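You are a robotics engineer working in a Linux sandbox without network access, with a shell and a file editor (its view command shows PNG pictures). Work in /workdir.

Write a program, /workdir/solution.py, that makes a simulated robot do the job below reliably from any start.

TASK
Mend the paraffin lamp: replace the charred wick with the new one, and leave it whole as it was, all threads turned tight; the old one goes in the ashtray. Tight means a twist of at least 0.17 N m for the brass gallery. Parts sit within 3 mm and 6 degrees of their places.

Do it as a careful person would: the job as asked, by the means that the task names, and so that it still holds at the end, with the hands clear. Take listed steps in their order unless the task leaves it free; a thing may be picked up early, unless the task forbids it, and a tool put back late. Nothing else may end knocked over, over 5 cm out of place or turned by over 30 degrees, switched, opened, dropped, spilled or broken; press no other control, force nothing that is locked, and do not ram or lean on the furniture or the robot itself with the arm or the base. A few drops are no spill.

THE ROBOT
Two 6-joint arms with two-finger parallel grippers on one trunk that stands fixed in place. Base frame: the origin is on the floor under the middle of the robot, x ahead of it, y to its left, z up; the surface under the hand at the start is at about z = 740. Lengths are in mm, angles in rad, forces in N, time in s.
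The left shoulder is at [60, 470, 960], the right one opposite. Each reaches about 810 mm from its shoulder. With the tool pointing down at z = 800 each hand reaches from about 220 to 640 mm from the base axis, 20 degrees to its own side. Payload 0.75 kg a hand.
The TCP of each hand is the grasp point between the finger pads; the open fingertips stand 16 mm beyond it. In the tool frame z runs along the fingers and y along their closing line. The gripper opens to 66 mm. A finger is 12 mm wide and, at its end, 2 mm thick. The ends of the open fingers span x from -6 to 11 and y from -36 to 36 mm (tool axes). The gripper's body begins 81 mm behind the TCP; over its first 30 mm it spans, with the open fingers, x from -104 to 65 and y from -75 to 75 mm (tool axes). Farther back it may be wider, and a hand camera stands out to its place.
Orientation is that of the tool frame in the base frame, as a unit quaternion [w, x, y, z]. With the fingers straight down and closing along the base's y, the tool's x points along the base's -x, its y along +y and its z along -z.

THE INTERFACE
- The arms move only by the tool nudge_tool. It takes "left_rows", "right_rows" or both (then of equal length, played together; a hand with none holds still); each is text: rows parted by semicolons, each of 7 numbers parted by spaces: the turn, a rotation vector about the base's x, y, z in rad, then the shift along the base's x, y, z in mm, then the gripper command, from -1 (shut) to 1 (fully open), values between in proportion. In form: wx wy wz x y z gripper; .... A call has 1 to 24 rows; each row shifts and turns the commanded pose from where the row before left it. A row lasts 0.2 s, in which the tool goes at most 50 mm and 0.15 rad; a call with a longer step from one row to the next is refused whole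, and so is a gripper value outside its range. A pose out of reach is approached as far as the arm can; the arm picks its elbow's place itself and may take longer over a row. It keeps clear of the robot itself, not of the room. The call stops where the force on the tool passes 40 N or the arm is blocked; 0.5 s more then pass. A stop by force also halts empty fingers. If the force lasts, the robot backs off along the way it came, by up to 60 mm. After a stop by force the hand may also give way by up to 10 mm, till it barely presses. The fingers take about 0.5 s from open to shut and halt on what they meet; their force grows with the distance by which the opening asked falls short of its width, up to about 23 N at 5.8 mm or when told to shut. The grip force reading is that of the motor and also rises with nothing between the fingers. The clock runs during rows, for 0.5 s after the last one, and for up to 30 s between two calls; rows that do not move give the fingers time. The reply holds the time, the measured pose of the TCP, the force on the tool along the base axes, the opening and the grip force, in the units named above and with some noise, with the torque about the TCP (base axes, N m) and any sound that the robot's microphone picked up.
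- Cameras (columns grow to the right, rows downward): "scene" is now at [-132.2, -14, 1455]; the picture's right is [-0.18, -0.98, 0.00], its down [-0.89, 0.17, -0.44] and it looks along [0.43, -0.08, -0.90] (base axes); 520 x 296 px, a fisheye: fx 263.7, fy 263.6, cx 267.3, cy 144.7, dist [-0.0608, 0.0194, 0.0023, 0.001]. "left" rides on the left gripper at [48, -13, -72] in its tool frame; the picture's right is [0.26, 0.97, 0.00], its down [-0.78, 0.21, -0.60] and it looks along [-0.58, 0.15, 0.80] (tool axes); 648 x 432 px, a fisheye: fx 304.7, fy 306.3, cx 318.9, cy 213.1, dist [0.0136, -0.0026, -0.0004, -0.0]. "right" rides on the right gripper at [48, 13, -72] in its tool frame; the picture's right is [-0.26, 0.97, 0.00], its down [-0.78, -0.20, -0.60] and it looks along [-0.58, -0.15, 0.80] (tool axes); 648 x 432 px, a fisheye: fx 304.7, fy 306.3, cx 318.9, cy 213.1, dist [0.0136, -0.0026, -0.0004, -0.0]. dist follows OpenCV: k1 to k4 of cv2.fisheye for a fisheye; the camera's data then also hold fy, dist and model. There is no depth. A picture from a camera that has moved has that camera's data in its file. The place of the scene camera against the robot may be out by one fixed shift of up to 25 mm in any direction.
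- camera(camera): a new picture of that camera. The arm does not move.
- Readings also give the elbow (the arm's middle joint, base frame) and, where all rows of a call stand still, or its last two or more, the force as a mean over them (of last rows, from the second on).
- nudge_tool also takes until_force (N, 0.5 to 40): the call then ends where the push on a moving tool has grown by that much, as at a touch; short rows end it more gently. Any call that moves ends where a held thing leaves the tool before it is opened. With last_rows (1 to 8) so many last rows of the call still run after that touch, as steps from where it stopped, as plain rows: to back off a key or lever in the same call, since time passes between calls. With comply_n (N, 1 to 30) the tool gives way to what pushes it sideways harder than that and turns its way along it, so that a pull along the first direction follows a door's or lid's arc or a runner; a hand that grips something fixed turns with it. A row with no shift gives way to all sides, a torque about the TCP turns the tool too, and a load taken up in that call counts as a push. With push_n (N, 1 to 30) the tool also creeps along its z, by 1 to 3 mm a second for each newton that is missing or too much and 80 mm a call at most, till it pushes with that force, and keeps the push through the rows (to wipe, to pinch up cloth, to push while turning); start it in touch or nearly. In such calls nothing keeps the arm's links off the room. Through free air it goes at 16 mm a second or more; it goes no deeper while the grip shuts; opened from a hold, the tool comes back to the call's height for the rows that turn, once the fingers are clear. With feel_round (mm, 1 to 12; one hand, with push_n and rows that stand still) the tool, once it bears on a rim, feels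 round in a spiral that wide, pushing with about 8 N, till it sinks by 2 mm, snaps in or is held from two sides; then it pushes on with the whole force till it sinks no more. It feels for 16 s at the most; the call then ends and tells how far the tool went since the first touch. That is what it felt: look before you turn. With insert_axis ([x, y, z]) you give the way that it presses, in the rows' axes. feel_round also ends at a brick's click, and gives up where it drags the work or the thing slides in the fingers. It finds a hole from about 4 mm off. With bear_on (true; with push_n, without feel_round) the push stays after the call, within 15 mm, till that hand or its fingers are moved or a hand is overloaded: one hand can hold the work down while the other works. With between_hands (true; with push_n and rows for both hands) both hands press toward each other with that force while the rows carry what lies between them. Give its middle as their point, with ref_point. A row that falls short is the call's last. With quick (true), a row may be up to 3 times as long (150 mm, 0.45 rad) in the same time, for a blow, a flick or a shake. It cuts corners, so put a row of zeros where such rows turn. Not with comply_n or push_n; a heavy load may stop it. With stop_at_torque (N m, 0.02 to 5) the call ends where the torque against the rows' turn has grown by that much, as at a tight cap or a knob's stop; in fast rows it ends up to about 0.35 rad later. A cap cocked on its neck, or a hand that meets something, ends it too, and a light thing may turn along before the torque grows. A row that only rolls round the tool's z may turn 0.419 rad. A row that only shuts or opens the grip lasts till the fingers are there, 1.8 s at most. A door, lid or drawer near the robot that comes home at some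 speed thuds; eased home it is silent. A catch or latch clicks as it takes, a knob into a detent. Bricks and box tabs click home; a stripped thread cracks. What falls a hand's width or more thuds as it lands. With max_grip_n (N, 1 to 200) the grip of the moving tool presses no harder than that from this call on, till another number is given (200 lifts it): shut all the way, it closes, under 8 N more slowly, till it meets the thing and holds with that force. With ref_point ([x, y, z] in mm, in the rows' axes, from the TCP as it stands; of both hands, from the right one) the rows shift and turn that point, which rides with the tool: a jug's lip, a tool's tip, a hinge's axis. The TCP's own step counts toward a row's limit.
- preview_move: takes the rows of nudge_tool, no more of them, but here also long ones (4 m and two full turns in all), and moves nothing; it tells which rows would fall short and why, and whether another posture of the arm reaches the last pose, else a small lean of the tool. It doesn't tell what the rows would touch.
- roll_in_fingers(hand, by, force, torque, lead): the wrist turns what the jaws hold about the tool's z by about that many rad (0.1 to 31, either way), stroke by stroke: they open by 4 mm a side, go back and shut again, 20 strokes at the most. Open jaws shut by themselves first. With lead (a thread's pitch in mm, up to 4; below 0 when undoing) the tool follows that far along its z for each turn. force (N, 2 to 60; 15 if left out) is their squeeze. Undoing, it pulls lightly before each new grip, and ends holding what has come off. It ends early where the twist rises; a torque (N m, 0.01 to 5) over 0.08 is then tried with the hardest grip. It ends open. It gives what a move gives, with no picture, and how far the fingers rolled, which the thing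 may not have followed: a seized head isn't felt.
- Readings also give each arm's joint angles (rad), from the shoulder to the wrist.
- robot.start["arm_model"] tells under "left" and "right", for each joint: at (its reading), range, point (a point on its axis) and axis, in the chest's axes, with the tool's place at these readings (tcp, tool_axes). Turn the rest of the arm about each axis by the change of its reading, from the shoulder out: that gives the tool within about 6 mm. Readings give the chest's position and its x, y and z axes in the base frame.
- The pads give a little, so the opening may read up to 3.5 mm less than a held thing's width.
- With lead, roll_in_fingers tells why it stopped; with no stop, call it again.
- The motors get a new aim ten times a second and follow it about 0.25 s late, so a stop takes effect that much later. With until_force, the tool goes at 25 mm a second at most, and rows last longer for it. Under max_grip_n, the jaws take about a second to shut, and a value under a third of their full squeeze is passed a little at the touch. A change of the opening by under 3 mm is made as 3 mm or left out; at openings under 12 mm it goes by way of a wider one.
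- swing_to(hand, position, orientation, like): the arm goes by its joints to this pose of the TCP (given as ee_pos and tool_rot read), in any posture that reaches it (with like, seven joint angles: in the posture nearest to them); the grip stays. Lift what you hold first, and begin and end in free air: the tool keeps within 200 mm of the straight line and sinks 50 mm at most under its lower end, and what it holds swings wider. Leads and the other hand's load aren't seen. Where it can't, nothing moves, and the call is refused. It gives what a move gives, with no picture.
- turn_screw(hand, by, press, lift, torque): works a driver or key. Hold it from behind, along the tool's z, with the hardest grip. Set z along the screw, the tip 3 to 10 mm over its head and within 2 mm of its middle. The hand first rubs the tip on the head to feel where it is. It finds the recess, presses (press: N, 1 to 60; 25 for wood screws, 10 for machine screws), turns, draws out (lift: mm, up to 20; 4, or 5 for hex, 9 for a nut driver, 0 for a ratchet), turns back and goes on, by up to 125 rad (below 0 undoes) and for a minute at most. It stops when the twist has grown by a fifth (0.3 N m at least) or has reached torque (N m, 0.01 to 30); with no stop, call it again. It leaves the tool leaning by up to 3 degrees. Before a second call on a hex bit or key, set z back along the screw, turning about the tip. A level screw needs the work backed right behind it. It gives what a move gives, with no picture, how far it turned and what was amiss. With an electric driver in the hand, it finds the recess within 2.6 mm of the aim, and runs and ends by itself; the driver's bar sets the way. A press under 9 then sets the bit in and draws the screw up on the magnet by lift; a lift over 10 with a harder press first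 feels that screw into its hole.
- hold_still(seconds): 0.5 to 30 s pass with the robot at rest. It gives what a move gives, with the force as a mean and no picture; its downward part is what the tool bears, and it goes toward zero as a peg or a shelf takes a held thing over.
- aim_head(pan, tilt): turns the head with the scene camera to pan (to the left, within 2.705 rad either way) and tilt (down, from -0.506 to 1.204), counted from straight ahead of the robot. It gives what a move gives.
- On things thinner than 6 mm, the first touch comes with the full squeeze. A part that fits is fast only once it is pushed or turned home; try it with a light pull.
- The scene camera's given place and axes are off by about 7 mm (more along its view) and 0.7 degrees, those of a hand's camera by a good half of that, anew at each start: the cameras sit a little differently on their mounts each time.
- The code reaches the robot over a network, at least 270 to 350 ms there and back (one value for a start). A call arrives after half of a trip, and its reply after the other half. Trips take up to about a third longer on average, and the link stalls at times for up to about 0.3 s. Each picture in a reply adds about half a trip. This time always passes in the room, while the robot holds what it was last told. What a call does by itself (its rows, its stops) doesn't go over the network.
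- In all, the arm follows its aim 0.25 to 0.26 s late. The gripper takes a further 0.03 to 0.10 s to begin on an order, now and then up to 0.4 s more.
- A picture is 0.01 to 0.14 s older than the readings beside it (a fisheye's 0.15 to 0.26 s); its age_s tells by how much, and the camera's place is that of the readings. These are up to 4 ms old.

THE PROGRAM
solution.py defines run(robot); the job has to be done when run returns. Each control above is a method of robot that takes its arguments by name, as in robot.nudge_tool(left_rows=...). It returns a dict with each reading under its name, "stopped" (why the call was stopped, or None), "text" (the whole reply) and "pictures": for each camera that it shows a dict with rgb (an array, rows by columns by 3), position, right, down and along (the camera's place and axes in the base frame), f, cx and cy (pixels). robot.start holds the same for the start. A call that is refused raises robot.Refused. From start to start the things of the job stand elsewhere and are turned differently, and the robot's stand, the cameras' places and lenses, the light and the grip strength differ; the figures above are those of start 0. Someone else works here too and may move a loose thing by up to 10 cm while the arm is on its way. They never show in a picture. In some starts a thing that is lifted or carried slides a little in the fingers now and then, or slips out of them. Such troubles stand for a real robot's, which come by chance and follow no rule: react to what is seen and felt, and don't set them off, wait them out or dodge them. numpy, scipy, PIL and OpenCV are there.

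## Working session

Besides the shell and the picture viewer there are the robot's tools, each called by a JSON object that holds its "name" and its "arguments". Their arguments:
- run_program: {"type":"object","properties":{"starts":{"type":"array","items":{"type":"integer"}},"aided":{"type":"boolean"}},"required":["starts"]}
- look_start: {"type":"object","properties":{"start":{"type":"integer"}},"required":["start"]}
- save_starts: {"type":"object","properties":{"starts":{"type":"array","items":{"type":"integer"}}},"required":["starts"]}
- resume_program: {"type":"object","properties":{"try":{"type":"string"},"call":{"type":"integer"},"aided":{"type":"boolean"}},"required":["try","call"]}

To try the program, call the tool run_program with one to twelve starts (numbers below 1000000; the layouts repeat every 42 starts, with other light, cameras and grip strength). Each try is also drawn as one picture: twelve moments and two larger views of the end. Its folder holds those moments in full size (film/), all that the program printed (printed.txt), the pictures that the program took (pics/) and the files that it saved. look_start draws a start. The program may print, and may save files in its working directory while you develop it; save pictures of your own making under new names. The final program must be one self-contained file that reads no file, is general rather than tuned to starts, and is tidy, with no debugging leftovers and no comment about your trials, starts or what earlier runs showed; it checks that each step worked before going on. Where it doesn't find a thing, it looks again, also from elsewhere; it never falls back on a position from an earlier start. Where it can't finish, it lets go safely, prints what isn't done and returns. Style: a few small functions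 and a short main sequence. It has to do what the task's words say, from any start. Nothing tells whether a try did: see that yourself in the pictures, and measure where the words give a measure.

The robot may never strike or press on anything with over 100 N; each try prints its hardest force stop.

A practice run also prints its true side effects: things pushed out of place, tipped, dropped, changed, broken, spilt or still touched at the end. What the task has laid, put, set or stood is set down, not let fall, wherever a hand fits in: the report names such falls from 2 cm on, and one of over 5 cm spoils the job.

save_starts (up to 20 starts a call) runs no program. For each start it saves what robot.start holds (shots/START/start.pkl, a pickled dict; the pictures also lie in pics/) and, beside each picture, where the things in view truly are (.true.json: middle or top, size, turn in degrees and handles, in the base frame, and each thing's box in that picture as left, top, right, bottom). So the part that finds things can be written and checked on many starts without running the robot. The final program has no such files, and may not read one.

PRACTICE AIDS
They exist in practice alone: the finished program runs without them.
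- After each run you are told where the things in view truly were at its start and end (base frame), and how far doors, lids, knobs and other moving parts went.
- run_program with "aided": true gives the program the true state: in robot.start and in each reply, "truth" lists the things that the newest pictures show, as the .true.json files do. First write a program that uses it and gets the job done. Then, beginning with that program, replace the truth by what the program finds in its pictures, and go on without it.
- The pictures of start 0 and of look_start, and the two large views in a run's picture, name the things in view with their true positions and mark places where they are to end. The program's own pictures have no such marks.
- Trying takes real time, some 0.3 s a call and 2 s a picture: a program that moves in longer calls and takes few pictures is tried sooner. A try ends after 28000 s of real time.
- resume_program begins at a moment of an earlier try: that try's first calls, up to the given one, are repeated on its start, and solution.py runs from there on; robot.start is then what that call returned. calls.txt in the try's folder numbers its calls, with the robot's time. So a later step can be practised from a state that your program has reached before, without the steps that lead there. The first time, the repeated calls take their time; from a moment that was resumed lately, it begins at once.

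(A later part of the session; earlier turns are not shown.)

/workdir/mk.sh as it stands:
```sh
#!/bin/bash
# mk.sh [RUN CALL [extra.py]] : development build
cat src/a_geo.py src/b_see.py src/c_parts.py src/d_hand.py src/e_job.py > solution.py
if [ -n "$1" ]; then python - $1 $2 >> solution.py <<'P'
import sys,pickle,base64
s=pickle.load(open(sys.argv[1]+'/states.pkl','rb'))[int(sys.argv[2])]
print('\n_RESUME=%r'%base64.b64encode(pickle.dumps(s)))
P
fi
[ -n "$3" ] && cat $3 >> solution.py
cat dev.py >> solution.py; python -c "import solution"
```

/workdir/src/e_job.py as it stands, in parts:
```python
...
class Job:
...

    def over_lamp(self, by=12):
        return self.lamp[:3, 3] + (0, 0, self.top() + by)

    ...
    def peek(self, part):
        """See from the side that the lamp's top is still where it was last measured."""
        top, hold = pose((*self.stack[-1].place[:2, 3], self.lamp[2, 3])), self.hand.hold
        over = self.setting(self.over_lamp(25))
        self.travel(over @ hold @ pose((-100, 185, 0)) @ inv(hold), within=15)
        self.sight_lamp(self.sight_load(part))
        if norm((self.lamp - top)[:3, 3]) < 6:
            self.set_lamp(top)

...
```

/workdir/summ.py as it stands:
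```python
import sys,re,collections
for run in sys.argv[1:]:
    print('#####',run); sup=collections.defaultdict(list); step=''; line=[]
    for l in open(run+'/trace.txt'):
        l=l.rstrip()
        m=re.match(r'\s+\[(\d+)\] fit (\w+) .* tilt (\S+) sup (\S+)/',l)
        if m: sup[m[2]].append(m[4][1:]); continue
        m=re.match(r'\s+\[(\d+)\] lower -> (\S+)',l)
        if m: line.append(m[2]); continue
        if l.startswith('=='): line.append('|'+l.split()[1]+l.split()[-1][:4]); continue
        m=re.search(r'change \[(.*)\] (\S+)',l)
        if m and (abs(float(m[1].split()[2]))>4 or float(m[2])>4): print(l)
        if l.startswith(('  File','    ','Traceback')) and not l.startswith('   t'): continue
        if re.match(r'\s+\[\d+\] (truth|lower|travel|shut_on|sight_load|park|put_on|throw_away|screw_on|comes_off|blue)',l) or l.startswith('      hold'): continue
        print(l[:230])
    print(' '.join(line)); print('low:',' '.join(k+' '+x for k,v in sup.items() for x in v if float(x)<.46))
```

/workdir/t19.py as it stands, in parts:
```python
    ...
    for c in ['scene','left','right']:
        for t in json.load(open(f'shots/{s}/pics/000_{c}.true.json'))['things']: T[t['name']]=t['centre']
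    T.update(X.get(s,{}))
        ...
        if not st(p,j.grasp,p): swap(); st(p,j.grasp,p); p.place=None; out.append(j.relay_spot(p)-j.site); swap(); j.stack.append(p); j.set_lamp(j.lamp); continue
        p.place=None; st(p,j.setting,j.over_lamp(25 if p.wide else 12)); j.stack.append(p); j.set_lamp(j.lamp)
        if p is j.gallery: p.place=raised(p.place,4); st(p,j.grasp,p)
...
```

```bash
cd /workdir && sed -i "s/=t\['centre'\]/=t.get('centre')/" t19.py && python t19.py; python t19.py 10 | grep FAIL
```

```text
0 [420. 130.] [-120.  -48.] [ -90. -260.] 
1 [520. 230.] [-155. -168.] [ -90. -260.] 
2 [420. 130.] [-111.  -69.] [ -46. -244.] char 25/0.0 char 25/0.0
3 [370.  30.] [ -78. -101.] [  25. -182.] char 35/0.0 char 35/0.0
4 [470.  80.] [96. 23.] [ -84. -237.] char 35/0.0 char 35/0.0 new  25/-0.8 new  25/0.0
5 [420. 130.] [-151. -174.] [ -90. -260.] 
6 [470. 180.] [  21. -164.] [ -97. -236.] 
7 [470.  80.] [  27. -119.] [-128. -214.] char 25/0.0 char 25/0.0 new  35/0.8 new  35/0.0
8 [420. 230.] [  16. -125.] [ -90. -260.] 
9 [420. 180.] [-129. -141.] [ -90. -260.] 
10 [470. 130.] [-132. -121.] [ -90. -260.] char 25/-0.0 char 25/0.0
11 [420. 130.] [-102.   10.] [  14. -217.] char 25/0.0 char 25/-0.0
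12 [420. 130.] [-137. -159.] [ -90. -260.] 
13 [470.  80.] [ -12. -109.] [ -46. -242.] char 35/0.0 char 35/0.0 new  15/0.4
14 [470. 180.] [-129. -100.] [ -94. -224.] 
15 [420. 130.] [-107. -123.] [ -90. -260.] 
16 [470.  80.] [  33. -131.] [-120. -207.] char 25/0.0 char 25/0.0 new  35/0.6 new  35/0.0
17 [420. 180.] [ -62. -102.] [ -90. -260.] 
18 [420. 230.] [-143. -140.] [ -90. -260.] 
19 [370. 130.] [ -22. -117.] [ -57. -241.] 
20 [420. 130.] [-96.  12.] [ -90. -260.] 
21 [420. 130.] [ -12. -154.] [ -90. -260.] 
22 [520. 230.] [-98. -59.] [-137. -198.] 
23 [420. 180.] [-109.  -92.] [ -90. -260.] 
24 [420. 130.] [-132. -174.] [ -34. -246.] char 25/0.0 char 25/0.0
25 [420. 130.] [ -63. -103.] [ -90. -260.] 
26 [420.  30.] [-96. -34.] [  20. -191.] char 45/0.0 char 45/0.0
27 missing {'wick': [281.0, 52.0, 769.0], 'glass chimney': [420.0, 230.0, 903.0], 'opal shade': [420.0, 230.0, 915.0], 'dish': None, 'lamp font': [420.0, 230.0, 795.0], 'lamp board': [400.0, 230.0, 756.0]}
28 [420.  30.] [ 96. -27.] [ -90. -260.] char 45/0.0 char 45/0.0 new  45/-1.0 new  45/0.0
29 [470.  80.] [  24. -131.] [-124. -226.] char 25/0.0 char 25/0.0 new  35/0.6 new  35/0.0
30 [470. 180.] [  -3. -102.] [ -90. -260.] new  15/0.8
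31 [370.  30.] [-92. -53.] [ -40. -230.] char 35/0.0 char 35/0.0
32 [420.  80.] [ -25. -178.] [ -90. -260.] char 35/0.0 char 35/0.0 new  25/0.0 new  25/0.0
33 [470.  80.] [-150. -144.] [ -90. -260.] char 35/0.0 char 35/0.0
34 [370.  80.] [   5. -132.] [ -40. -243.] char 25/0.0 char 25/0.0
35 [470.  80.] [-141.  -88.] [  20. -184.] char 35/0.0 char 35/0.0
36 [470. 130.] [   2. -150.] [-112. -229.] 
37 [520. 130.] [  11. -109.] [ -55. -245.] char 35/-0.0 char 35/0.0 new  25/0.8 new  25/0.0
38 [370. 180.] [  20. -105.] [ -45. -229.] new  5/-0.0 new  5/-0.0
39 [470. 130.] [-106. -104.] [ -26. -227.] char 25/0.0 char 25/0.0
40 [470. 180.] [ -88. -115.] [-128. -203.] 
41 [420. 230.] [ -50. -105.] [ -90. -260.] 
37 [530. 130.] [  11. -109.] [ -55. -245.] char 35/0.0 char 35/0.0 new  35/0.8 new  35/0.0 gall 8/0.0 gall 8/0.0 left shad FAIL
```

```bash
cd /workdir && sed -i 's/over = self.setting(self.over_lamp(25))/over = raised(self.setting(self.over_lamp()), 13)/; s/def over_lamp(self, by=12):/def over_lamp(self):/; s/(0, 0, self.top() + by)/(0, 0, self.top() + 12)/' src/e_job.py && sed -i 's/j.over_lamp(25 if p.wide else 12)/j.over_lamp()/' t19.py && python t19.py 12 | grep FAIL; ./mk.sh
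```

```text
(no output)
```

{"name": "run_program", "arguments": {"starts": [49,71,79,80,46,70,83,68,27,2,6,35], "aided": true}}

```text
start 49: the program ran to its end; ended at 184 s after 101 calls; force stops 6, the hardest at 52 N; side effects: pl font tipped; pl font was pushed out of place; picture: runs/026_start49/film.png
truly, at the start (base frame, mm): wick middle [497.0, -39.0, 769.0], turned -173.0 degrees; glass chimney middle [470.0, 80.0, 903.0], turned -90.0 degrees; opal shade middle [470.0, 80.0, 915.0], turned -90.0 degrees; brass gallery middle [470.0, 80.0, 843.0], turned -90.0 degrees; dish top [342.0, -134.0, 753.0], turned -11.0 degrees; ashtray middle [342.0, -134.0, 758.0], turned -11.0 degrees; lamp font middle [470.0, 80.0, 795.0], turned -90.0 degrees; lamp board middle [450.0, 80.0, 756.0], turned -90.0 degrees
truly, at the end (base frame, mm): wick middle [497.0, -39.0, 769.0], turned -173.0 degrees; burner cone middle [362.0, 163.0, 844.0], turned -117.0 degrees; glass chimney middle [343.0, 189.0, 903.0], turned -108.0 degrees; opal shade middle [379.0, 404.0, 779.0], turned -63.0 degrees; brass gallery middle [372.0, 156.0, 841.0], turned -110.0 degrees; charred wick middle [373.0, 155.0, 838.0], turned -117.0 degrees; dish top [342.0, -134.0, 753.0], turned -11.0 degrees; lamp font middle [407.0, 129.0, 822.0], turned -112.0 degrees; lamp board middle [450.0, 80.0, 756.0], turned -90.0 degrees; ashtray middle [342.0, -134.0, 758.0], turned -11.0 degrees
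the left hand was stopped in row 5 (left hand): the force on the tool passed its limit at 40 N (the readings are from after the stop); the commanded pose is now the measured one
the left hand was stopped in row 6 (left hand): the force on the tool passed its limit at 40 N (the readings are from after the stop); the commanded pose is now the measured one
the left hand was stopped in row 4 (left hand): the force on the tool passed its limit at 44 N (the readings are from after the stop); the commanded pose is now the measured one
the left hand was stopped in row 6 (left hand): the force on the tool passed its limit at 40 N (the readings are from after the stop); the commanded pose is now the measured one
the left hand was stopped in row 4 (left hand): the force on the tool passed its limit at 42 N (the readings are from after the stop); the commanded pose is now the measured one
the left hand was stopped in row 4 (left hand): the force on the tool passed its limit at 52 N (the readings are from after the stop); the commanded pose is now the measured one
CRASH
real time 301 cpu 28 sim 183

start 71: the program ran to its end; ended at 708 s after 402 calls; force stops 0; side effects: none; picture: runs/026_start71/film.png
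truly, at the start (base frame, mm): wick middle [494.0, -51.0, 769.0], turned -81.0 degrees; glass chimney middle [470.0, 80.0, 903.0], turned -90.0 degrees; opal shade middle [470.0, 80.0, 915.0], turned -90.0 degrees; brass gallery middle [470.0, 80.0, 843.0], turned -90.0 degrees; dish top [346.0, -146.0, 753.0], turned -24.0 degrees; ashtray middle [346.0, -146.0, 758.0], turned -24.0 degrees; lamp font middle [470.0, 80.0, 795.0], turned -90.0 degrees; lamp board middle [450.0, 80.0, 756.0], turned -90.0 degrees
truly, at the end (base frame, mm): glass chimney middle [469.0, 80.0, 903.0], turned -88.0 degrees; opal shade middle [469.0, 79.0, 915.0], turned -90.0 degrees; brass gallery middle [470.0, 79.0, 843.0], turned 53.0 degrees; charred wick middle [339.0, -132.0, 773.0], turned -112.0 degrees; dish top [346.0, -147.0, 753.0], turned -24.0 degrees; ashtray middle [346.0, -147.0, 758.0], turned -24.0 degrees
real time 883 cpu 61 sim 708

start 79: the program ran to its end; ended at 739 s after 443 calls; force stops 0; side effects: none; picture: runs/026_start79/film.png
truly, at the start (base frame, mm): wick middle [531.0, 21.0, 769.0], turned -8.0 degrees; glass chimney middle [520.0, 130.0, 903.0], turned -90.0 degrees; opal shade middle [520.0, 130.0, 915.0], turned -90.0 degrees; brass gallery middle [520.0, 130.0, 843.0], turned -90.0 degrees; dish top [465.0, -115.0, 753.0], turned 100.0 degrees; ashtray middle [465.0, -115.0, 758.0], turned 100.0 degrees; lamp font middle [520.0, 130.0, 795.0], turned -90.0 degrees; lamp board middle [500.0, 130.0, 756.0], turned -90.0 degrees
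truly, at the end (base frame, mm): glass chimney middle [523.0, 134.0, 903.0], turned -85.0 degrees; opal shade middle [523.0, 134.0, 915.0], turned -91.0 degrees; brass gallery middle [522.0, 134.0, 843.0], turned -27.0 degrees; charred wick middle [459.0, -106.0, 773.0], turned -100.0 degrees; dish top [466.0, -116.0, 753.0], turned 100.0 degrees; lamp font middle [522.0, 134.0, 795.0], turned -80.0 degrees; ashtray middle [466.0, -116.0, 758.0], turned 100.0 degrees
the left hand was stopped in row 7 (left hand): the held thing left the tool; the commanded pose is now the measured one
real time 885 cpu 63 sim 739

start 80: the program ran to its end; ended at 653 s after 402 calls; force stops 0; side effects: none; picture: runs/026_start80/film.png
truly, at the start (base frame, mm): wick middle [390.0, 75.0, 769.0], turned 55.0 degrees; glass chimney middle [370.0, 180.0, 903.0], turned -90.0 degrees; opal shade middle [370.0, 180.0, 915.0], turned -90.0 degrees; dish top [325.0, -49.0, 753.0], turned -12.0 degrees; lamp font middle [370.0, 180.0, 795.0], turned -90.0 degrees; lamp board middle [350.0, 180.0, 756.0], turned -90.0 degrees; lamp leaflet middle [668.0, 197.0, 873.0], turned -93.0 degrees
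truly, at the end (base frame, mm): glass chimney middle [371.0, 179.0, 903.0], turned -88.0 degrees; opal shade middle [370.0, 178.0, 915.0], turned -91.0 degrees; charred wick middle [318.0, -33.0, 773.0], turned -109.0 degrees; dish top [325.0, -49.0, 753.0], turned -13.0 degrees; lamp font middle [370.0, 180.0, 795.0], turned -90.0 degrees; lamp board middle [350.0, 180.0, 756.0], turned -90.0 degrees; lamp leaflet middle [668.0, 197.0, 873.0], turned -93.0 degrees
real time 809 cpu 62 sim 653

start 46: the program ran to its end; ended at 489 s after 274 calls; force stops 0; side effects: none; picture: runs/026_start46/film.png
truly, at the start (base frame, mm): glass chimney middle [470.0, 80.0, 903.0], turned -90.0 degrees; opal shade middle [470.0, 80.0, 915.0], turned -90.0 degrees; brass gallery middle [470.0, 80.0, 843.0], turned -90.0 degrees; dish top [386.0, -157.0, 753.0], turned -5.0 degrees; lamp font middle [470.0, 80.0, 795.0], turned -90.0 degrees; ashtray middle [386.0, -157.0, 758.0], turned -5.0 degrees; lamp board middle [450.0, 80.0, 756.0], turned -90.0 degrees
truly, at the end (base frame, mm): burner cone middle [526.0, 242.0, 762.0], turned -73.0 degrees; glass chimney middle [541.0, 414.0, 804.0], turned -52.0 degrees; opal shade middle [381.0, 402.0, 779.0], turned -57.0 degrees; brass gallery middle [375.0, 263.0, 767.0], turned 56.0 degrees; charred wick middle [381.0, -142.0, 773.0], turned -109.0 degrees; dish top [386.0, -157.0, 753.0], turned -5.0 degrees; lamp font middle [469.0, 80.0, 795.0], turned -90.0 degrees; lamp board middle [450.0, 80.0, 756.0], turned -90.0 degrees; ashtray middle [386.0, -157.0, 758.0], turned -5.0 degrees
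the new wick isn't to be found
the new wick isn't to be found
the new wick isn't to be found
the new wick isn't to be found
the new wick isn't to be found
the new wick isn't to be found
CRASH
real time 562 cpu 57 sim 488

start 70: the program ran to its end; ended at 681 s after 428 calls; force stops 0; side effects: none; picture: runs/026_start70/film.png
truly, at the start (base frame, mm): wick middle [516.0, 3.0, 769.0], turned -143.0 degrees; glass chimney middle [420.0, 30.0, 903.0], turned -90.0 degrees; opal shade middle [420.0, 30.0, 915.0], turned -90.0 degrees; dish top [330.0, -230.0, 753.0], turned -90.0 degrees; lamp font middle [420.0, 30.0, 795.0], turned -90.0 degrees; ashtray middle [330.0, -230.0, 758.0], turned -90.0 degrees; lamp board middle [400.0, 30.0, 756.0], turned -90.0 degrees
truly, at the end (base frame, mm): burner cone middle [421.0, 29.0, 854.0], turned -93.0 degrees; glass chimney middle [420.0, 29.0, 903.0], turned -90.0 degrees; opal shade middle [420.0, 30.0, 915.0], turned -89.0 degrees; brass gallery middle [420.0, 30.0, 843.0], turned 35.0 degrees; charred wick middle [330.0, -222.0, 773.0], turned -110.0 degrees; dish top [330.0, -231.0, 753.0], turned -90.0 degrees; ashtray middle [330.0, -231.0, 758.0], turned -90.0 degrees
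real time 829 cpu 64 sim 681

start 83: the program ran to its end; ended at 654 s after 397 calls; force stops 0; side effects: none; picture: runs/026_start83/film.png
truly, at the start (base frame, mm): wick middle [370.0, 125.0, 769.0], turned 82.0 degrees; glass chimney middle [420.0, 230.0, 903.0], turned -90.0 degrees; opal shade middle [420.0, 230.0, 915.0], turned -90.0 degrees; dish top [330.0, -30.0, 753.0], turned -90.0 degrees; lamp font middle [420.0, 230.0, 795.0], turned -90.0 degrees; lamp board middle [400.0, 230.0, 756.0], turned -90.0 degrees; lamp leaflet middle [714.0, 258.0, 873.0], turned -94.0 degrees
truly, at the end (base frame, mm): glass chimney middle [421.0, 228.0, 903.0], turned -90.0 degrees; opal shade middle [421.0, 228.0, 915.0], turned -92.0 degrees; charred wick middle [323.0, -16.0, 773.0], turned -117.0 degrees; dish top [330.0, -30.0, 753.0], turned -90.0 degrees; lamp font middle [421.0, 229.0, 795.0], turned -90.0 degrees; lamp board middle [400.0, 230.0, 756.0], turned -90.0 degrees
real time 803 cpu 59 sim 653

start 68: the program ran to its end; ended at 673 s after 421 calls; force stops 0; side effects: none; picture: runs/026_start68/film.png
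truly, at the start (base frame, mm): wick middle [324.0, -4.0, 769.0], turned -122.0 degrees; glass chimney middle [420.0, 30.0, 903.0], turned -90.0 degrees; opal shade middle [420.0, 30.0, 915.0], turned -90.0 degrees; brass gallery middle [420.0, 30.0, 843.0], turned -90.0 degrees; dish top [440.0, -161.0, 753.0], turned -107.0 degrees; ashtray middle [440.0, -161.0, 758.0], turned -107.0 degrees; lamp font middle [420.0, 30.0, 795.0], turned -90.0 degrees; lamp board middle [400.0, 30.0, 756.0], turned -90.0 degrees; lamp leaflet middle [697.0, -30.0, 873.0], turned -92.0 degrees
truly, at the end (base frame, mm): burner cone middle [420.0, 29.0, 854.0], turned -96.0 degrees; glass chimney middle [420.0, 28.0, 903.0], turned -96.0 degrees; opal shade middle [420.0, 28.0, 915.0], turned -91.0 degrees; brass gallery middle [420.0, 29.0, 843.0], turned 30.0 degrees; charred wick middle [435.0, -149.0, 773.0], turned -102.0 degrees; dish top [440.0, -161.0, 753.0], turned -107.0 degrees; ashtray middle [440.0, -161.0, 758.0], turned -107.0 degrees
real time 828 cpu 60 sim 673

start 27: the program ran to its end; ended at 671 s after 396 calls; force stops 0; side effects: none; picture: runs/026_start27/film.png
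truly, at the start (base frame, mm): wick middle [281.0, 52.0, 769.0], turned -171.0 degrees; glass chimney middle [420.0, 230.0, 903.0], turned -90.0 degrees; opal shade middle [420.0, 230.0, 915.0], turned -90.0 degrees; dish top [402.0, -7.0, 753.0], turned 73.0 degrees; lamp font middle [420.0, 230.0, 795.0], turned -90.0 degrees; lamp board middle [400.0, 230.0, 756.0], turned -90.0 degrees
truly, at the end (base frame, mm): glass chimney middle [422.0, 229.0, 903.0], turned -91.0 degrees; opal shade middle [422.0, 229.0, 915.0], turned -91.0 degrees; brass gallery middle [420.0, 230.0, 843.0], turned 48.0 degrees; charred wick middle [390.0, 11.0, 773.0], turned -113.0 degrees; dish top [402.0, -7.0, 753.0], turned 73.0 degrees; lamp font middle [420.0, 230.0, 795.0], turned -90.0 degrees; lamp board middle [400.0, 230.0, 756.0], turned -90.0 degrees; lamp leaflet middle [678.0, 289.0, 873.0], turned -94.0 degrees
real time 842 cpu 61 sim 671

start 2: the program ran to its end; ended at 644 s after 400 calls; force stops 0; side effects: none; picture: runs/026_start2/film.png
truly, at the start (base frame, mm): wick middle [309.0, 61.0, 769.0], turned 51.0 degrees; glass chimney middle [420.0, 130.0, 903.0], turned -90.0 degrees; opal shade middle [420.0, 130.0, 915.0], turned -90.0 degrees; dish top [374.0, -114.0, 753.0], turned -97.0 degrees; ashtray middle [374.0, -114.0, 758.0], turned -97.0 degrees; lamp font middle [420.0, 130.0, 795.0], turned -90.0 degrees; lamp board middle [400.0, 130.0, 756.0], turned -90.0 degrees
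truly, at the end (base frame, mm): glass chimney middle [421.0, 129.0, 903.0], turned -89.0 degrees; opal shade middle [421.0, 129.0, 915.0], turned -90.0 degrees; brass gallery middle [420.0, 130.0, 843.0], turned 38.0 degrees; charred wick middle [366.0, -102.0, 773.0], turned -107.0 degrees; dish top [374.0, -114.0, 753.0], turned -98.0 degrees; lamp font middle [420.0, 130.0, 795.0], turned -90.0 degrees; ashtray middle [374.0, -114.0, 758.0], turned -98.0 degrees; lamp board middle [400.0, 130.0, 756.0], turned -90.0 degrees
real time 802 cpu 60 sim 644

start 6: the program ran to its end; ended at 781 s after 468 calls; force stops 0; side effects: none; picture: runs/026_start6/film.png
truly, at the start (base frame, mm): wick middle [491.0, 16.0, 769.0], turned 45.0 degrees; glass chimney middle [470.0, 180.0, 903.0], turned -90.0 degrees; opal shade middle [470.0, 180.0, 915.0], turned -90.0 degrees; brass gallery middle [470.0, 180.0, 843.0], turned -90.0 degrees; dish top [373.0, -56.0, 753.0], turned -126.0 degrees; ashtray middle [373.0, -56.0, 758.0], turned -126.0 degrees; lamp font middle [470.0, 180.0, 795.0], turned -90.0 degrees; lamp board middle [450.0, 180.0, 756.0], turned -90.0 degrees
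truly, at the end (base frame, mm): glass chimney middle [471.0, 181.0, 903.0], turned -90.0 degrees; opal shade middle [471.0, 180.0, 915.0], turned -93.0 degrees; charred wick middle [363.0, -41.0, 773.0], turned -107.0 degrees; dish top [373.0, -57.0, 753.0], turned -126.0 degrees; lamp font middle [471.0, 182.0, 795.0], turned -86.0 degrees; lamp board middle [450.0, 180.0, 756.0], turned -90.0 degrees
the left hand was stopped in row 5 (left hand): the held thing left the tool; the commanded pose is now the measured one
the left hand was stopped in row 7 (left hand): the held thing left the tool; the commanded pose is now the measured one
real time 929 cpu 69 sim 781

start 35: the program ran to its end; ended at 663 s after 400 calls; force stops 0; side effects: none; picture: runs/026_start35/film.png
truly, at the start (base frame, mm): wick middle [329.0, -8.0, 769.0], turned -150.0 degrees; glass chimney middle [470.0, 80.0, 903.0], turned -90.0 degrees; opal shade middle [470.0, 80.0, 915.0], turned -90.0 degrees; dish top [490.0, -104.0, 753.0], turned -123.0 degrees; ashtray middle [490.0, -104.0, 758.0], turned -123.0 degrees; lamp font middle [470.0, 80.0, 795.0], turned -90.0 degrees; lamp board middle [450.0, 80.0, 756.0], turned -90.0 degrees
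truly, at the end (base frame, mm): glass chimney middle [470.0, 79.0, 903.0], turned -90.0 degrees; opal shade middle [470.0, 77.0, 915.0], turned -91.0 degrees; charred wick middle [486.0, -97.0, 773.0], turned -98.0 degrees; dish top [490.0, -104.0, 753.0], turned -123.0 degrees
real time 833 cpu 62 sim 663
```

```bash
cd /workdir && python summ.py runs/026_start* | cut -c1-300 | grep -v "^cal\|^real"
```

```text
##### runs/026_start2
   twists turned 12.8 0.15 0.17 0.18 0.16 0.21 0.21 0.10 0.21 0.12 0.20 0.16 0.20 0.13 0.23 0.20 0.22 0.18 0.19 0.17 0.17 0.12 0.15 0.15 0.16 0.29 0.38 0.44
|[0]get_ |[16]shad 0.3 0.1 |[43]chim -1.3 1.6 |[69]gall -2.1 1.2 |[113]cone 0.3 0.6 |[140]find |[144]wick 0.3 0.0 |[173]wick -0.1 0.3 |[204]cone 0.7 -1.5 |[235]gall -1.2 -0.3 -0.6 |[324]chim 0.7 -1.5 |[357]shad 0.6 -0.4
low: 
##### runs/026_start27
   [227] !! nudge_tool stopped=None ['the left tool went since the first touch: [1.8, 1.4, -7.4]']
   [227] feel_in foot [424.2 229.3 838.5] z [  3.7  -4.  -57. ] j6 -0.056 w 30.8 F [0.8, -2.8, 6.6] T [0.09, 0.14, -0.08]
   twists turned 12.8 0.22 0.19 0.10 0.09 0.09 0.08 0.09 0.17 0.18 0.16 0.16 0.10 0.10 0.12 0.12 0.20 0.19 0.18 0.20 0.18 0.17 0.10 0.15 0.06 0.09 0.35 0.41
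|[0]get_ |[16]shad 0.3 0.0 |[41]chim 0.3 0.8 |[67]gall -0.2 0.8 |[111]cone -0.7 -0.4 |[137]find |[141]wick -1.5 -2.5 |[172]wick -0.3 -1.1 |[203]cone 0.0 6.9 |[230]gall 0.0 1.5 -0.3 |[316]chim -0.5 -1.9 |[348]shad -1.2 -2.4
low: CHIMNEY .44
##### runs/026_start35
   [234] !! nudge_tool stopped=None ['the left tool went since the first touch: [1.9, 1.5, 0.0]']
   [234] feel_in foot [474.9  78.8 842.5] z [  3.2  -4.6 -57. ] j6 -0.009 w 30.8 F [2.6, -7.5, 11.3] T [0.22, 0.15, 0.05]
   twists turned 12.5 0.13 0.13 0.11 0.11 0.10 0.10 0.13 0.16 0.13 0.12 0.14 0.15 0.12 0.13 0.13 0.14 0.17 0.09 0.15 0.15 0.12 0.14 0.14 0.29 0.31 0.38
|[0]get_ |[16]shad 0.5 0.3 |[42]chim -1.3 1.5 |[71]gall -1.0 1.7 |[116]cone -0.5 -0.1 |[143]find |[147]wick -0.3 1.4 |[175]wick -0.5 1.4 |[207]cone 0.3 4.7 |[237]gall -1.0 0.7 0.3 |[322]chim -0.6 -0.4 |[357]shad 0.2 0.1
low: 
##### runs/026_start46
      hold [ 0.3 -0.5 31.1] [ -0.1   0.8 -57.3] change [-0.3 -0.5  4.4] 0.8
      hold [-0.  -0.3 31.2] [  0.3   0.5 -57.3] change [ 0.  -0.3  4.3] 0.7
   [176] !! nudge_tool stopped=None ['left hand out of reach, approached as far as the arm can: row 13 (row 13: joint 2 at its end (1 is at the shoulder); short by 4.0 mm and 0.017 rad)']
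the new wick isn't to be found
   [192] MISHAP t=346
the new wick isn't to be found
   [206] MISHAP t=370
the new wick isn't to be found
   [220] MISHAP t=394
the new wick isn't to be found
   [234] MISHAP t=419
the new wick isn't to be found
   [248] MISHAP t=443
the new wick isn't to be found
   [262] MISHAP t=468
the new wick isn't to be found
<run_path>.Trouble: the new wick isn't where it belongs
CRASH
|[0]get_ |[16]shad -1.0 1.3 |[43]chim 0.7 2.9 |[69]gall -0.3 2.3 |[111]cone -0.9 1.2 |[139]find |[143]wick 0.1 -2.5 |[175]wick
low: WICK .00 WICK .14 WICK .39 WICK .32 WICK .35 WICK .39 WICK .19 WICK .34 WICK .33 WICK .40 WICK .21 WICK .31 WICK .35 WICK .38 WICK .21 WICK .29 WICK .35 WICK .44 WICK .24 WICK .29 WICK .39 WICK .39 WICK .23 WICK .36 WICK .34 WICK .44 WICK .22 WICK .27 WICK .34 WICK .40
##### runs/026_start49
   [59] !! nudge_tool stopped=stopped in row 8 (left hand): the held thing left the tool; the commanded pose is now the measured one ['stopped in row 8 (left hand): the held thing left the tool; the commanded pose is now the measu
the left hand was stopped in row 8 (left hand): the held thing left the tool; the commanded pose is now the measured one
   [61] MISHAP t=123
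   [68] !! nudge_tool stopped=stopped in row 5 (left hand): the force on the tool passed its limit at 40 N (the readings are from after the stop); the commanded pose is now the measured one ['stopped in row 5 (left hand): the forc
the left hand was stopped in row 5 (left hand): the force on the tool passed its limit at 40 N (the readings are from after the stop); the commanded pose is now the measured one
   [70] MISHAP t=139
   [74] !! nudge_tool stopped=stopped in row 6 (left hand): the force on the tool passed its limit at 40 N (the readings are from after the stop); the commanded pose is now the measured one ['stopped in row 6 (left hand): the forc
the left hand was stopped in row 6 (left hand): the force on the tool passed its limit at 40 N (the readings are from after the stop); the commanded pose is now the measured one
   [76] MISHAP t=147
   [83] !! nudge_tool stopped=stopped in row 4 (left hand): the force on the tool passed its limit at 44 N (the readings are from after the stop); the commanded pose is now the measured one ['stopped in row 4 (left hand): the forc
the left hand was stopped in row 4 (left hand): the force on the tool passed its limit at 44 N (the readings are from after the stop); the commanded pose is now the measured one
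   [85] MISHAP t=162
   [89] !! nudge_tool stopped=stopped in row 6 (left hand): the force on the tool passed its limit at 40 N (the readings are from after the stop); the commanded pose is now the measured one ['stopped in row 6 (left hand): the forc
the left hand was stopped in row 6 (left hand): the force on the tool passed its limit at 40 N (the readings are from after the stop); the commanded pose is now the measured one
   [91] MISHAP t=170
   [95] !! nudge_tool stopped=stopped in row 4 (left hand): the force on the tool passed its limit at 42 N (the readings are from after the stop); the commanded pose is now the measured one ['stopped in row 4 (left hand): the forc
the left hand was stopped in row 4 (left hand): the force on the tool passed its limit at 42 N (the readings are from after the stop); the commanded pose is now the measured one
   [97] MISHAP t=178
   [101] !! nudge_tool stopped=stopped in row 4 (left hand): the force on the tool passed its limit at 52 N (the readings are from after the stop); the commanded pose is now the measured one ['stopped in row 4 (left hand): the for
the left hand was stopped in row 4 (left hand): the force on the tool passed its limit at 52 N (the readings are from after the stop); the commanded pose is now the measured one
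<run_path>.Trouble: the chimney isn't where it belongs
CRASH
|[0]get_ |[16]shad -2.0 0.3 |[45]chim -0.7
low: CHIMNEY .12 CHIMNEY .21 CHIMNEY .17
##### runs/026_start6
   [100] !! nudge_tool stopped=stopped in row 5 (left hand): the held thing left the tool; the commanded pose is now the measured one ['stopped in row 5 (left hand): the held thing left the tool; the commanded pose is now the meas
the left hand was stopped in row 5 (left hand): the held thing left the tool; the commanded pose is now the measured one
   [102] MISHAP t=207
   [119] !! nudge_tool stopped=stopped in row 7 (left hand): the held thing left the tool; the commanded pose is now the measured one ['stopped in row 7 (left hand): the held thing left the tool; the commanded pose is now the meas
the left hand was stopped in row 7 (left hand): the held thing left the tool; the commanded pose is now the measured one
   [121] MISHAP t=236
   twists turned 12.6 0.07 0.15 0.15 0.18 0.19 0.22 0.25 0.24 0.10 0.09 0.11 0.13 0.19 0.18 0.21 0.20 0.13 0.10 0.12 0.15 0.08 0.16 0.18 0.26 0.31 0.39 0.47
|[0]get_ |[16]shad 0.0 2.3 |[42]chim -1.2 1.1 |[69]gall -0.4 -0.2 -0.2 2.0 |[174]cone 0.3 0.4 |[200]find |[204]wick 0.5 -1.0 |[234]wick 0.3 -0.8 |[266]cone -1.7 -0.2 |[301]gall 0.5 1.3 -2.4 |[391]chim -1.1 0.6 |[425]shad 0.3 0.5
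low: CONE .00
##### runs/026_start68
      hold [ 22.2   0.2 110. ] [-10.9  -0.2 -56.3] change [-2.5  0.2 -7.5] 1.0
      hold [ 0.1 -0.1 29.2] [  0.3   0.1 -57.3] change [-0.1 -0.1  6.3] 0.3
      hold [ 0.   0.1 29. ] [  0.7  -0.2 -57.3] change [-0.   0.1  6.5] 0.7
   twists turned 12.8 0.15 0.17 0.20 0.21 0.15 0.17 0.16 0.18 0.17 0.21 0.19 0.19 0.20 0.19 0.20 0.18 0.18 0.18 0.15 0.18 0.17 0.14 0.19 0.17 0.33 0.38 0.40
|[0]get_ |[16]shad -0.5 -0.0 |[42]chim 0.4 0.3 |[69]gall -0.7 1.0 |[116]cone -1.7 -0.5 |[145]find |[149]wick -0.5 1.1 |[180]wick -0.1 -1.0 |[213]cone 0.0 -0.8 |[245]gall -1.4 -1.2 -0.2 |[340]chim 0.6 -0.7 |[371]shad -0.3 -1.9
low: 
##### runs/026_start70
      hold [19.3  1.  37.9] [-44.9  -0.9 -35.6] change [ 4.3  1.  -0.3] 6.7
   twists turned 12.7 0.10 0.17 0.18 0.14 0.13 0.15 0.11 0.14 0.14 0.15 0.13 0.15 0.13 0.15 0.10 0.13 0.14 0.18 0.16 0.16 0.15 0.17 0.12 0.18 0.36 0.36
|[0]get_ |[16]shad -0.3 -0.6 |[45]chim 0.1 0.1 |[74]gall 0.2 1.4 |[116]cone 0.2 0.2 |[144]find |[154]wick 0.3 1.2 |[191]wick -2.6 -0.4 |[222]cone 0.4 -1.9 |[254]gall 0.3 0.2 -1.8 |[344]chim -0.1 -1.8 |[378]shad -0.2 -1.7
low: WITH_GALLERY .42 WICK .38 WICK .36 WICK .33
##### runs/026_start71
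      hold [ 0.  -0.2 30.7] [  0.2   0.3 -57.3] change [-0.  -0.2  4.8] 0.3
      hold [-0.2 -0.  30.6] [  0.5   0.1 -57.3] change [ 0.2 -0.   4.9] 0.6
   [240] !! nudge_tool stopped=None ['the left tool went since the first touch: [1.9, -0.6, -0.7]']
   [240] feel_in foot [472.7  78.1 840.4] z [  3.6  -4.9 -57. ] j6 -0.021 w 30.7 F [3.6, -6.5, 6.7] T [0.03, -0.03, -0.01]
   twists turned 12.5 0.20 0.16 0.12 0.17 0.12 0.09 0.12 0.12 0.15 0.14 0.17 0.16 0.14 0.15 0.10 0.15 0.14 0.19 0.17 0.15 0.15 0.15 0.16 0.27 0.37 0.45
   [353] !! nudge_tool stopped=None ['the left tool went since the first touch: [4.3, -2.7, 0.3]']
   [353] feel_in foot [476.4  73.3 848.4] z [  7.7  -8.6 -56.1] j6 -0.010 w 32.0 F [-8.4, 4.1, 10.1] T [0.24, 0.42, 0.09]
|[0]get_ |[16]shad -0.5 0.8 |[40]chim -0.9 2.6 |[70]gall -2.1 1.9 |[114]cone -1.5 1.7 |[143]find |[147]wick -1.1 -1.4 |[177]wick -0.0 2.4 |[210]cone -1.8 4.7 |[243]gall 0.3 0.2 0.7 |[329]chim 0.1 4.6 |[356]shad -0.4 -0.3
low: 
##### runs/026_start79
   [62] !! nudge_tool stopped=stopped in row 7 (left hand): the held thing left the tool; the commanded pose is now the measured one ['stopped in row 7 (left hand): the held thing left the tool; the commanded pose is now the measu
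the left hand was stopped in row 7 (left hand): the held thing left the tool; the commanded pose is now the measured one
   [64] MISHAP t=131
      hold [ 1.6  0.5 40.5] [ -1.   -1.2 -57.3] change [-1.6  0.5 -5. ] 1.6
      hold [ 1.5  0.7 40.6] [ -0.8  -1.4 -57.3] change [-1.5  0.7 -5.1] 1.7
      hold [ 1.6  0.2 22. ] [ -0.8  -0.9 -57.3] change [1.9 0.2 1.1] 4.3
   [265] !! nudge_tool stopped=stopped in row 2 (left hand): it sank and bears again, or is held from two sides; the commanded pose is now the measured one ['the left tool went since the first touch: [0.3, 3.6, -6.8]', 'stopped in
   [265] feel_in foot [526.3 136.6 843.1] z [  5.1  -5.1 -56.8] j6 -0.075 w 30.5 F [8.9, -6.5, 2.0] T [0.05, 0.18, -0.06]
   twists turned 12.5 0.18 0.16 0.17 0.13 0.13 0.15 0.18 0.18 0.15 0.17 0.17 0.16 0.15 0.18 0.15 0.13 0.17 0.16 0.18 0.16 0.18 0.16 0.15 0.29 0.35 0.43
|[0]get_ |[16]shad -2.9 -1.2 |[47]chim -0.9 -1.7 -0.7 |[96]gall -2.1 2.0 |[139]cone -0.9 1.0 |[167]find |[171]wick -0.1 2.4 |[203]wick -4.5 1.3 |[237]cone -0.3 5.1 |[268]gall 0.2 0.6 0.5 |[360]chim -2.8 -0.8 |[394]shad 0.3 -1.3
low: 
##### runs/026_start80
   twists turned 13.7 0.11 0.22 0.11 0.13 0.14 0.19 0.17 0.14 0.19 0.20 0.14 0.15 0.11 0.18 0.17 0.16 0.15 0.25 0.21 0.18 0.16 0.23 0.10 0.15 0.22 0.10 0.12 0.09 0.09 0.31 0.34 0.47
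|[0]get_ |[16]shad -0.3 0.3 |[43]chim -1.2 1.6 |[69]gall -1.5 1.2 |[113]cone -1.1 1.2 |[139]find |[143]wick -0.8 -1.1 |[174]wick -0.6 -0.8 |[205]cone 0.2 -0.1 |[234]gall 0.5 0.2 -0.0 |[326]chim -0.4 -0.7 |[358]shad -0.7 -0.4
low: WITH_GALLERY .44 GALLERY .44
##### runs/026_start83
   [230] !! nudge_tool stopped=stopped in row 2 (left hand): it sank and bears again, or is held from two sides; the commanded pose is now the measured one ['the left tool went since the first touch: [-3.0, 0.8, -6.3]', 'stopped i
   [230] feel_in foot [426.  230.4 840.6] z [  5.2  -4.  -56.9] j6 0.002 w 31.4 F [2.1, -2.7, -0.2] T [0.1, 0.06, 0.02]
   twists turned 12.6 0.16 0.09 0.14 0.14 0.11 0.18 0.11 0.15 0.18 0.14 0.09 0.09 0.12 0.09 0.14 0.15 0.13 0.20 0.18 0.11 0.11 0.08 0.08 0.12 0.24 0.35 0.42
|[0]get_ |[16]shad -0.7 -0.0 |[44]chim -0.3 2.0 |[71]gall -0.0 1.2 |[114]cone 0.3 0.2 |[140]find |[144]wick -0.2 0.1 |[172]wick 0.5 -0.2 |[204]cone -0.0 5.7 |[233]gall -1.0 0.4 -1.5 |[322]chim -0.0 -0.2 |[354]shad -0.6 -1.7
low: 
```

```bash
cd /workdir && awk '/step 3 transfer chimney/,/CRASH/' runs/026_start49/trace.txt | cut -c1-190 | head -70
```

```text
== [45] t=93 step 3 transfer chimney
   [48] travel foot [463.   76.6 979.5] z [  7.3  -7.4 -56.4] j6 -0.031 w 65.9 F [10.9, -9.2, 3.9] T [0.03, 0.14, 0.01]
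      [49] truth burner cone [470.0, 80.0, 854.0] yaw -90.0 tilt 0 foot 841.0
      [49] truth charred wick [470.0, 80.0, 840.0] yaw -90.0 tilt 0 foot 820.0
   [49] fit WITH_GALLERY at [459.9  79.2 750.3] d=[-2.5 -0.9  1.5] tilt 0.4 sup 0.52/0.33 n 284 (0.3s)
      [50] lower [ 1.4 -0.4 30.1] 0.0 [13.3, -12.6, 2.4]
      [51] lower [ 1.  0. 19.] 0.0 [14.6, -13.0, 3.1]
      [52] lower [ 0.8  1.8 10.1] 0.0 [14.3, -13.6, 1.4]
      [53] lower [0.7 1.9 5.5] 0.0 [13.2, -11.5, 1.0]
      [54] lower [-0.5  0.1  4. ] 0.0 [7.6, -6.0, -0.5]
      [55] lower [-0.8 -0.2  3.1] 0.0 [10.5, -9.7, 2.0]
      [56] lower [-0.8 -0.8 -0.7] 0.0 [12.2, -10.9, 2.4]
   [57] lower -> -0.7 foot [459.2  78.2 937.5] z [  6.7  -7.3 -56.4] j6 -0.031 w 65.9 F [5.1, -4.8, 0.0] T [0.1, 0.07, -0.03]
      [58] truth glass chimney [469.0, 79.0, 904.0] yaw -89.0 tilt 1 foot 848.0
   [58] shut_on foot [459.7  79.9 937.9] z [  6.6  -7.  -56.5] j6 -0.031 w 31.8 F [-7.1, 6.4, -0.2] T [-0.08, -0.21, -0.03]
      [59] truth burner cone [470.0, 79.0, 854.0] yaw -90.0 tilt 0 foot 841.0
      [59] truth glass chimney [482.0, 92.0, 906.0] yaw -89.0 tilt 20 foot 841.0
   [59] !! nudge_tool stopped=stopped in row 8 (left hand): the held thing left the tool; the commanded pose is now the measured one ['stopped in row 8 (left hand): the held thing left the t
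the left hand was stopped in row 8 (left hand): the held thing left the tool; the commanded pose is now the measured one
   [61] MISHAP t=123
   [64] fit CHIMNEY at [459.7  75.7 844.7] d=[-0.2 -3.5 -4.6] tilt 0.5 sup 0.12/0.12 n 391 (0.4s)
   [64] fit CHIMNEY at [465.7  80.6 847.4] d=[ 5.8  1.4 -1.9] tilt 11.9 sup 0.21/0.21 n 366 (1.9s)
      [65] truth burner cone [470.0, 79.0, 855.0] yaw -92.0 tilt 1 foot 841.0
      [65] truth glass chimney [461.0, 113.0, 908.0] yaw -98.0 tilt 38 foot 844.0
      [66] truth glass chimney [467.0, 137.0, 899.0] yaw -112.0 tilt 67 foot 848.0
      [67] truth burner cone [470.0, 79.0, 855.0] yaw -92.0 tilt 0 foot 841.0
      [67] truth glass chimney [452.0, 97.0, 909.0] yaw -90.0 tilt 28 foot 842.0
      [67] truth charred wick [470.0, 79.0, 840.0] yaw -90.0 tilt 0 foot 820.0
      [68] truth burner cone [470.0, 78.0, 855.0] yaw -92.0 tilt 1 foot 841.0
      [68] truth glass chimney [454.0, 100.0, 909.0] yaw -91.0 tilt 30 foot 842.0
   [68] !! nudge_tool stopped=stopped in row 5 (left hand): the force on the tool passed its limit at 40 N (the readings are from after the stop); the commanded pose is now the measured one 
the left hand was stopped in row 5 (left hand): the force on the tool passed its limit at 40 N (the readings are from after the stop); the commanded pose is now the measured one
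      [69] truth glass chimney [454.0, 100.0, 909.0] yaw -92.0 tilt 30 foot 842.0
   [70] MISHAP t=139
      [73] truth burner cone [433.0, 109.0, 869.0] yaw -95.0 tilt 23 foot 846.0
      [73] truth glass chimney [419.0, 136.0, 913.0] yaw -101.0 tilt 36 foot 847.0
      [73] truth brass gallery [437.0, 106.0, 859.0] yaw -93.0 tilt 23 foot 828.0
      [73] truth charred wick [437.0, 105.0, 856.0] yaw -94.0 tilt 23 foot 830.0
      [73] truth lamp font [452.0, 94.0, 815.0] yaw -93.0 tilt 23 foot 739.0
      [74] truth burner cone [438.0, 111.0, 869.0] yaw -94.0 tilt 22 foot 846.0
      [74] truth glass chimney [422.0, 138.0, 914.0] yaw -100.0 tilt 37 foot 847.0
      [74] truth brass gallery [442.0, 108.0, 859.0] yaw -93.0 tilt 22 foot 828.0
      [74] truth charred wick [441.0, 107.0, 856.0] yaw -93.0 tilt 22 foot 830.0
      [74] truth lamp font [454.0, 95.0, 814.0] yaw -93.0 tilt 22 foot 739.0
   [74] !! nudge_tool stopped=stopped in row 6 (left hand): the force on the tool passed its limit at 40 N (the readings are from after the stop); the commanded pose is now the measured one 
the left hand was stopped in row 6 (left hand): the force on the tool passed its limit at 40 N (the readings are from after the stop); the commanded pose is now the measured one
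      [75] truth burner cone [439.0, 110.0, 868.0] yaw -94.0 tilt 21 foot 846.0
      [75] truth glass chimney [422.0, 137.0, 914.0] yaw -100.0 tilt 37 foot 847.0
      [75] truth brass gallery [443.0, 106.0, 858.0] yaw -92.0 tilt 21 foot 828.0
      [75] truth charred wick [442.0, 106.0, 855.0] yaw -93.0 tilt 21 foot 830.0
      [75] truth lamp font [455.0, 94.0, 813.0] yaw -92.0 tilt 21 foot 740.0
      [76] truth burner cone [439.0, 109.0, 868.0] yaw -94.0 tilt 21 foot 846.0
      [76] truth glass chimney [423.0, 137.0, 915.0] yaw -100.0 tilt 37 foot 848.0
      [76] truth charred wick [443.0, 106.0, 855.0] yaw -93.0 tilt 21 foot 830.0
   [76] MISHAP t=147
      [79] truth burner cone [392.0, 159.0, 858.0] yaw -106.0 tilt 55 foot 829.0
      [79] truth glass chimney [377.0, 187.0, 903.0] yaw -99.0 tilt 35 foot 836.0
      [79] truth brass gallery [399.0, 152.0, 852.0] yaw -106.0 tilt 54 foot 813.0
      [79] truth charred wick [400.0, 150.0, 850.0] yaw -107.0 tilt 54 foot 824.0
      [79] truth lamp font [426.0, 123.0, 824.0] yaw -106.0 tilt 54 foot 728.0
   [79] travel foot [326.6 189.6 933. ] z [  1.5  -0.9 -57.3] j6 -0.038 w 65.9 F [2.5, -1.3, 14.8] T [-0.16, -1.12, 0.06]
      [80] truth lamp font [426.0, 124.0, 824.0] yaw -106.0 tilt 54 foot 728.0
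   [80] fit CHIMNEY at [456.2 227.  749.5] d=[86.3 87.2  0.5] tilt 0.2 sup 0.17/0.17 n 130 (1.2s)
      [81] truth burner cone [468.0, 77.0, 855.0] yaw -99.0 tilt 1 foot 841.0
      [81] truth glass chimney [449.0, 69.0, 906.0] yaw -78.0 tilt 23 foot 843.0
      [81] truth brass gallery [467.0, 77.0, 843.0] yaw -91.0 tilt 0 foot 825.0
      [81] truth charred wick [468.0, 76.0, 840.0] yaw -102.0 tilt 0 foot 820.0
      [81] truth lamp font [467.0, 77.0, 795.0] yaw -94.0 tilt 0 foot 749.0
      [82] truth burner cone [468.0, 78.0, 855.0] yaw -102.0 tilt 1 foot 841.0
      [82] truth glass chimney [449.0, 65.0, 906.0] yaw -75.0 tilt 25 foot 841.0
```

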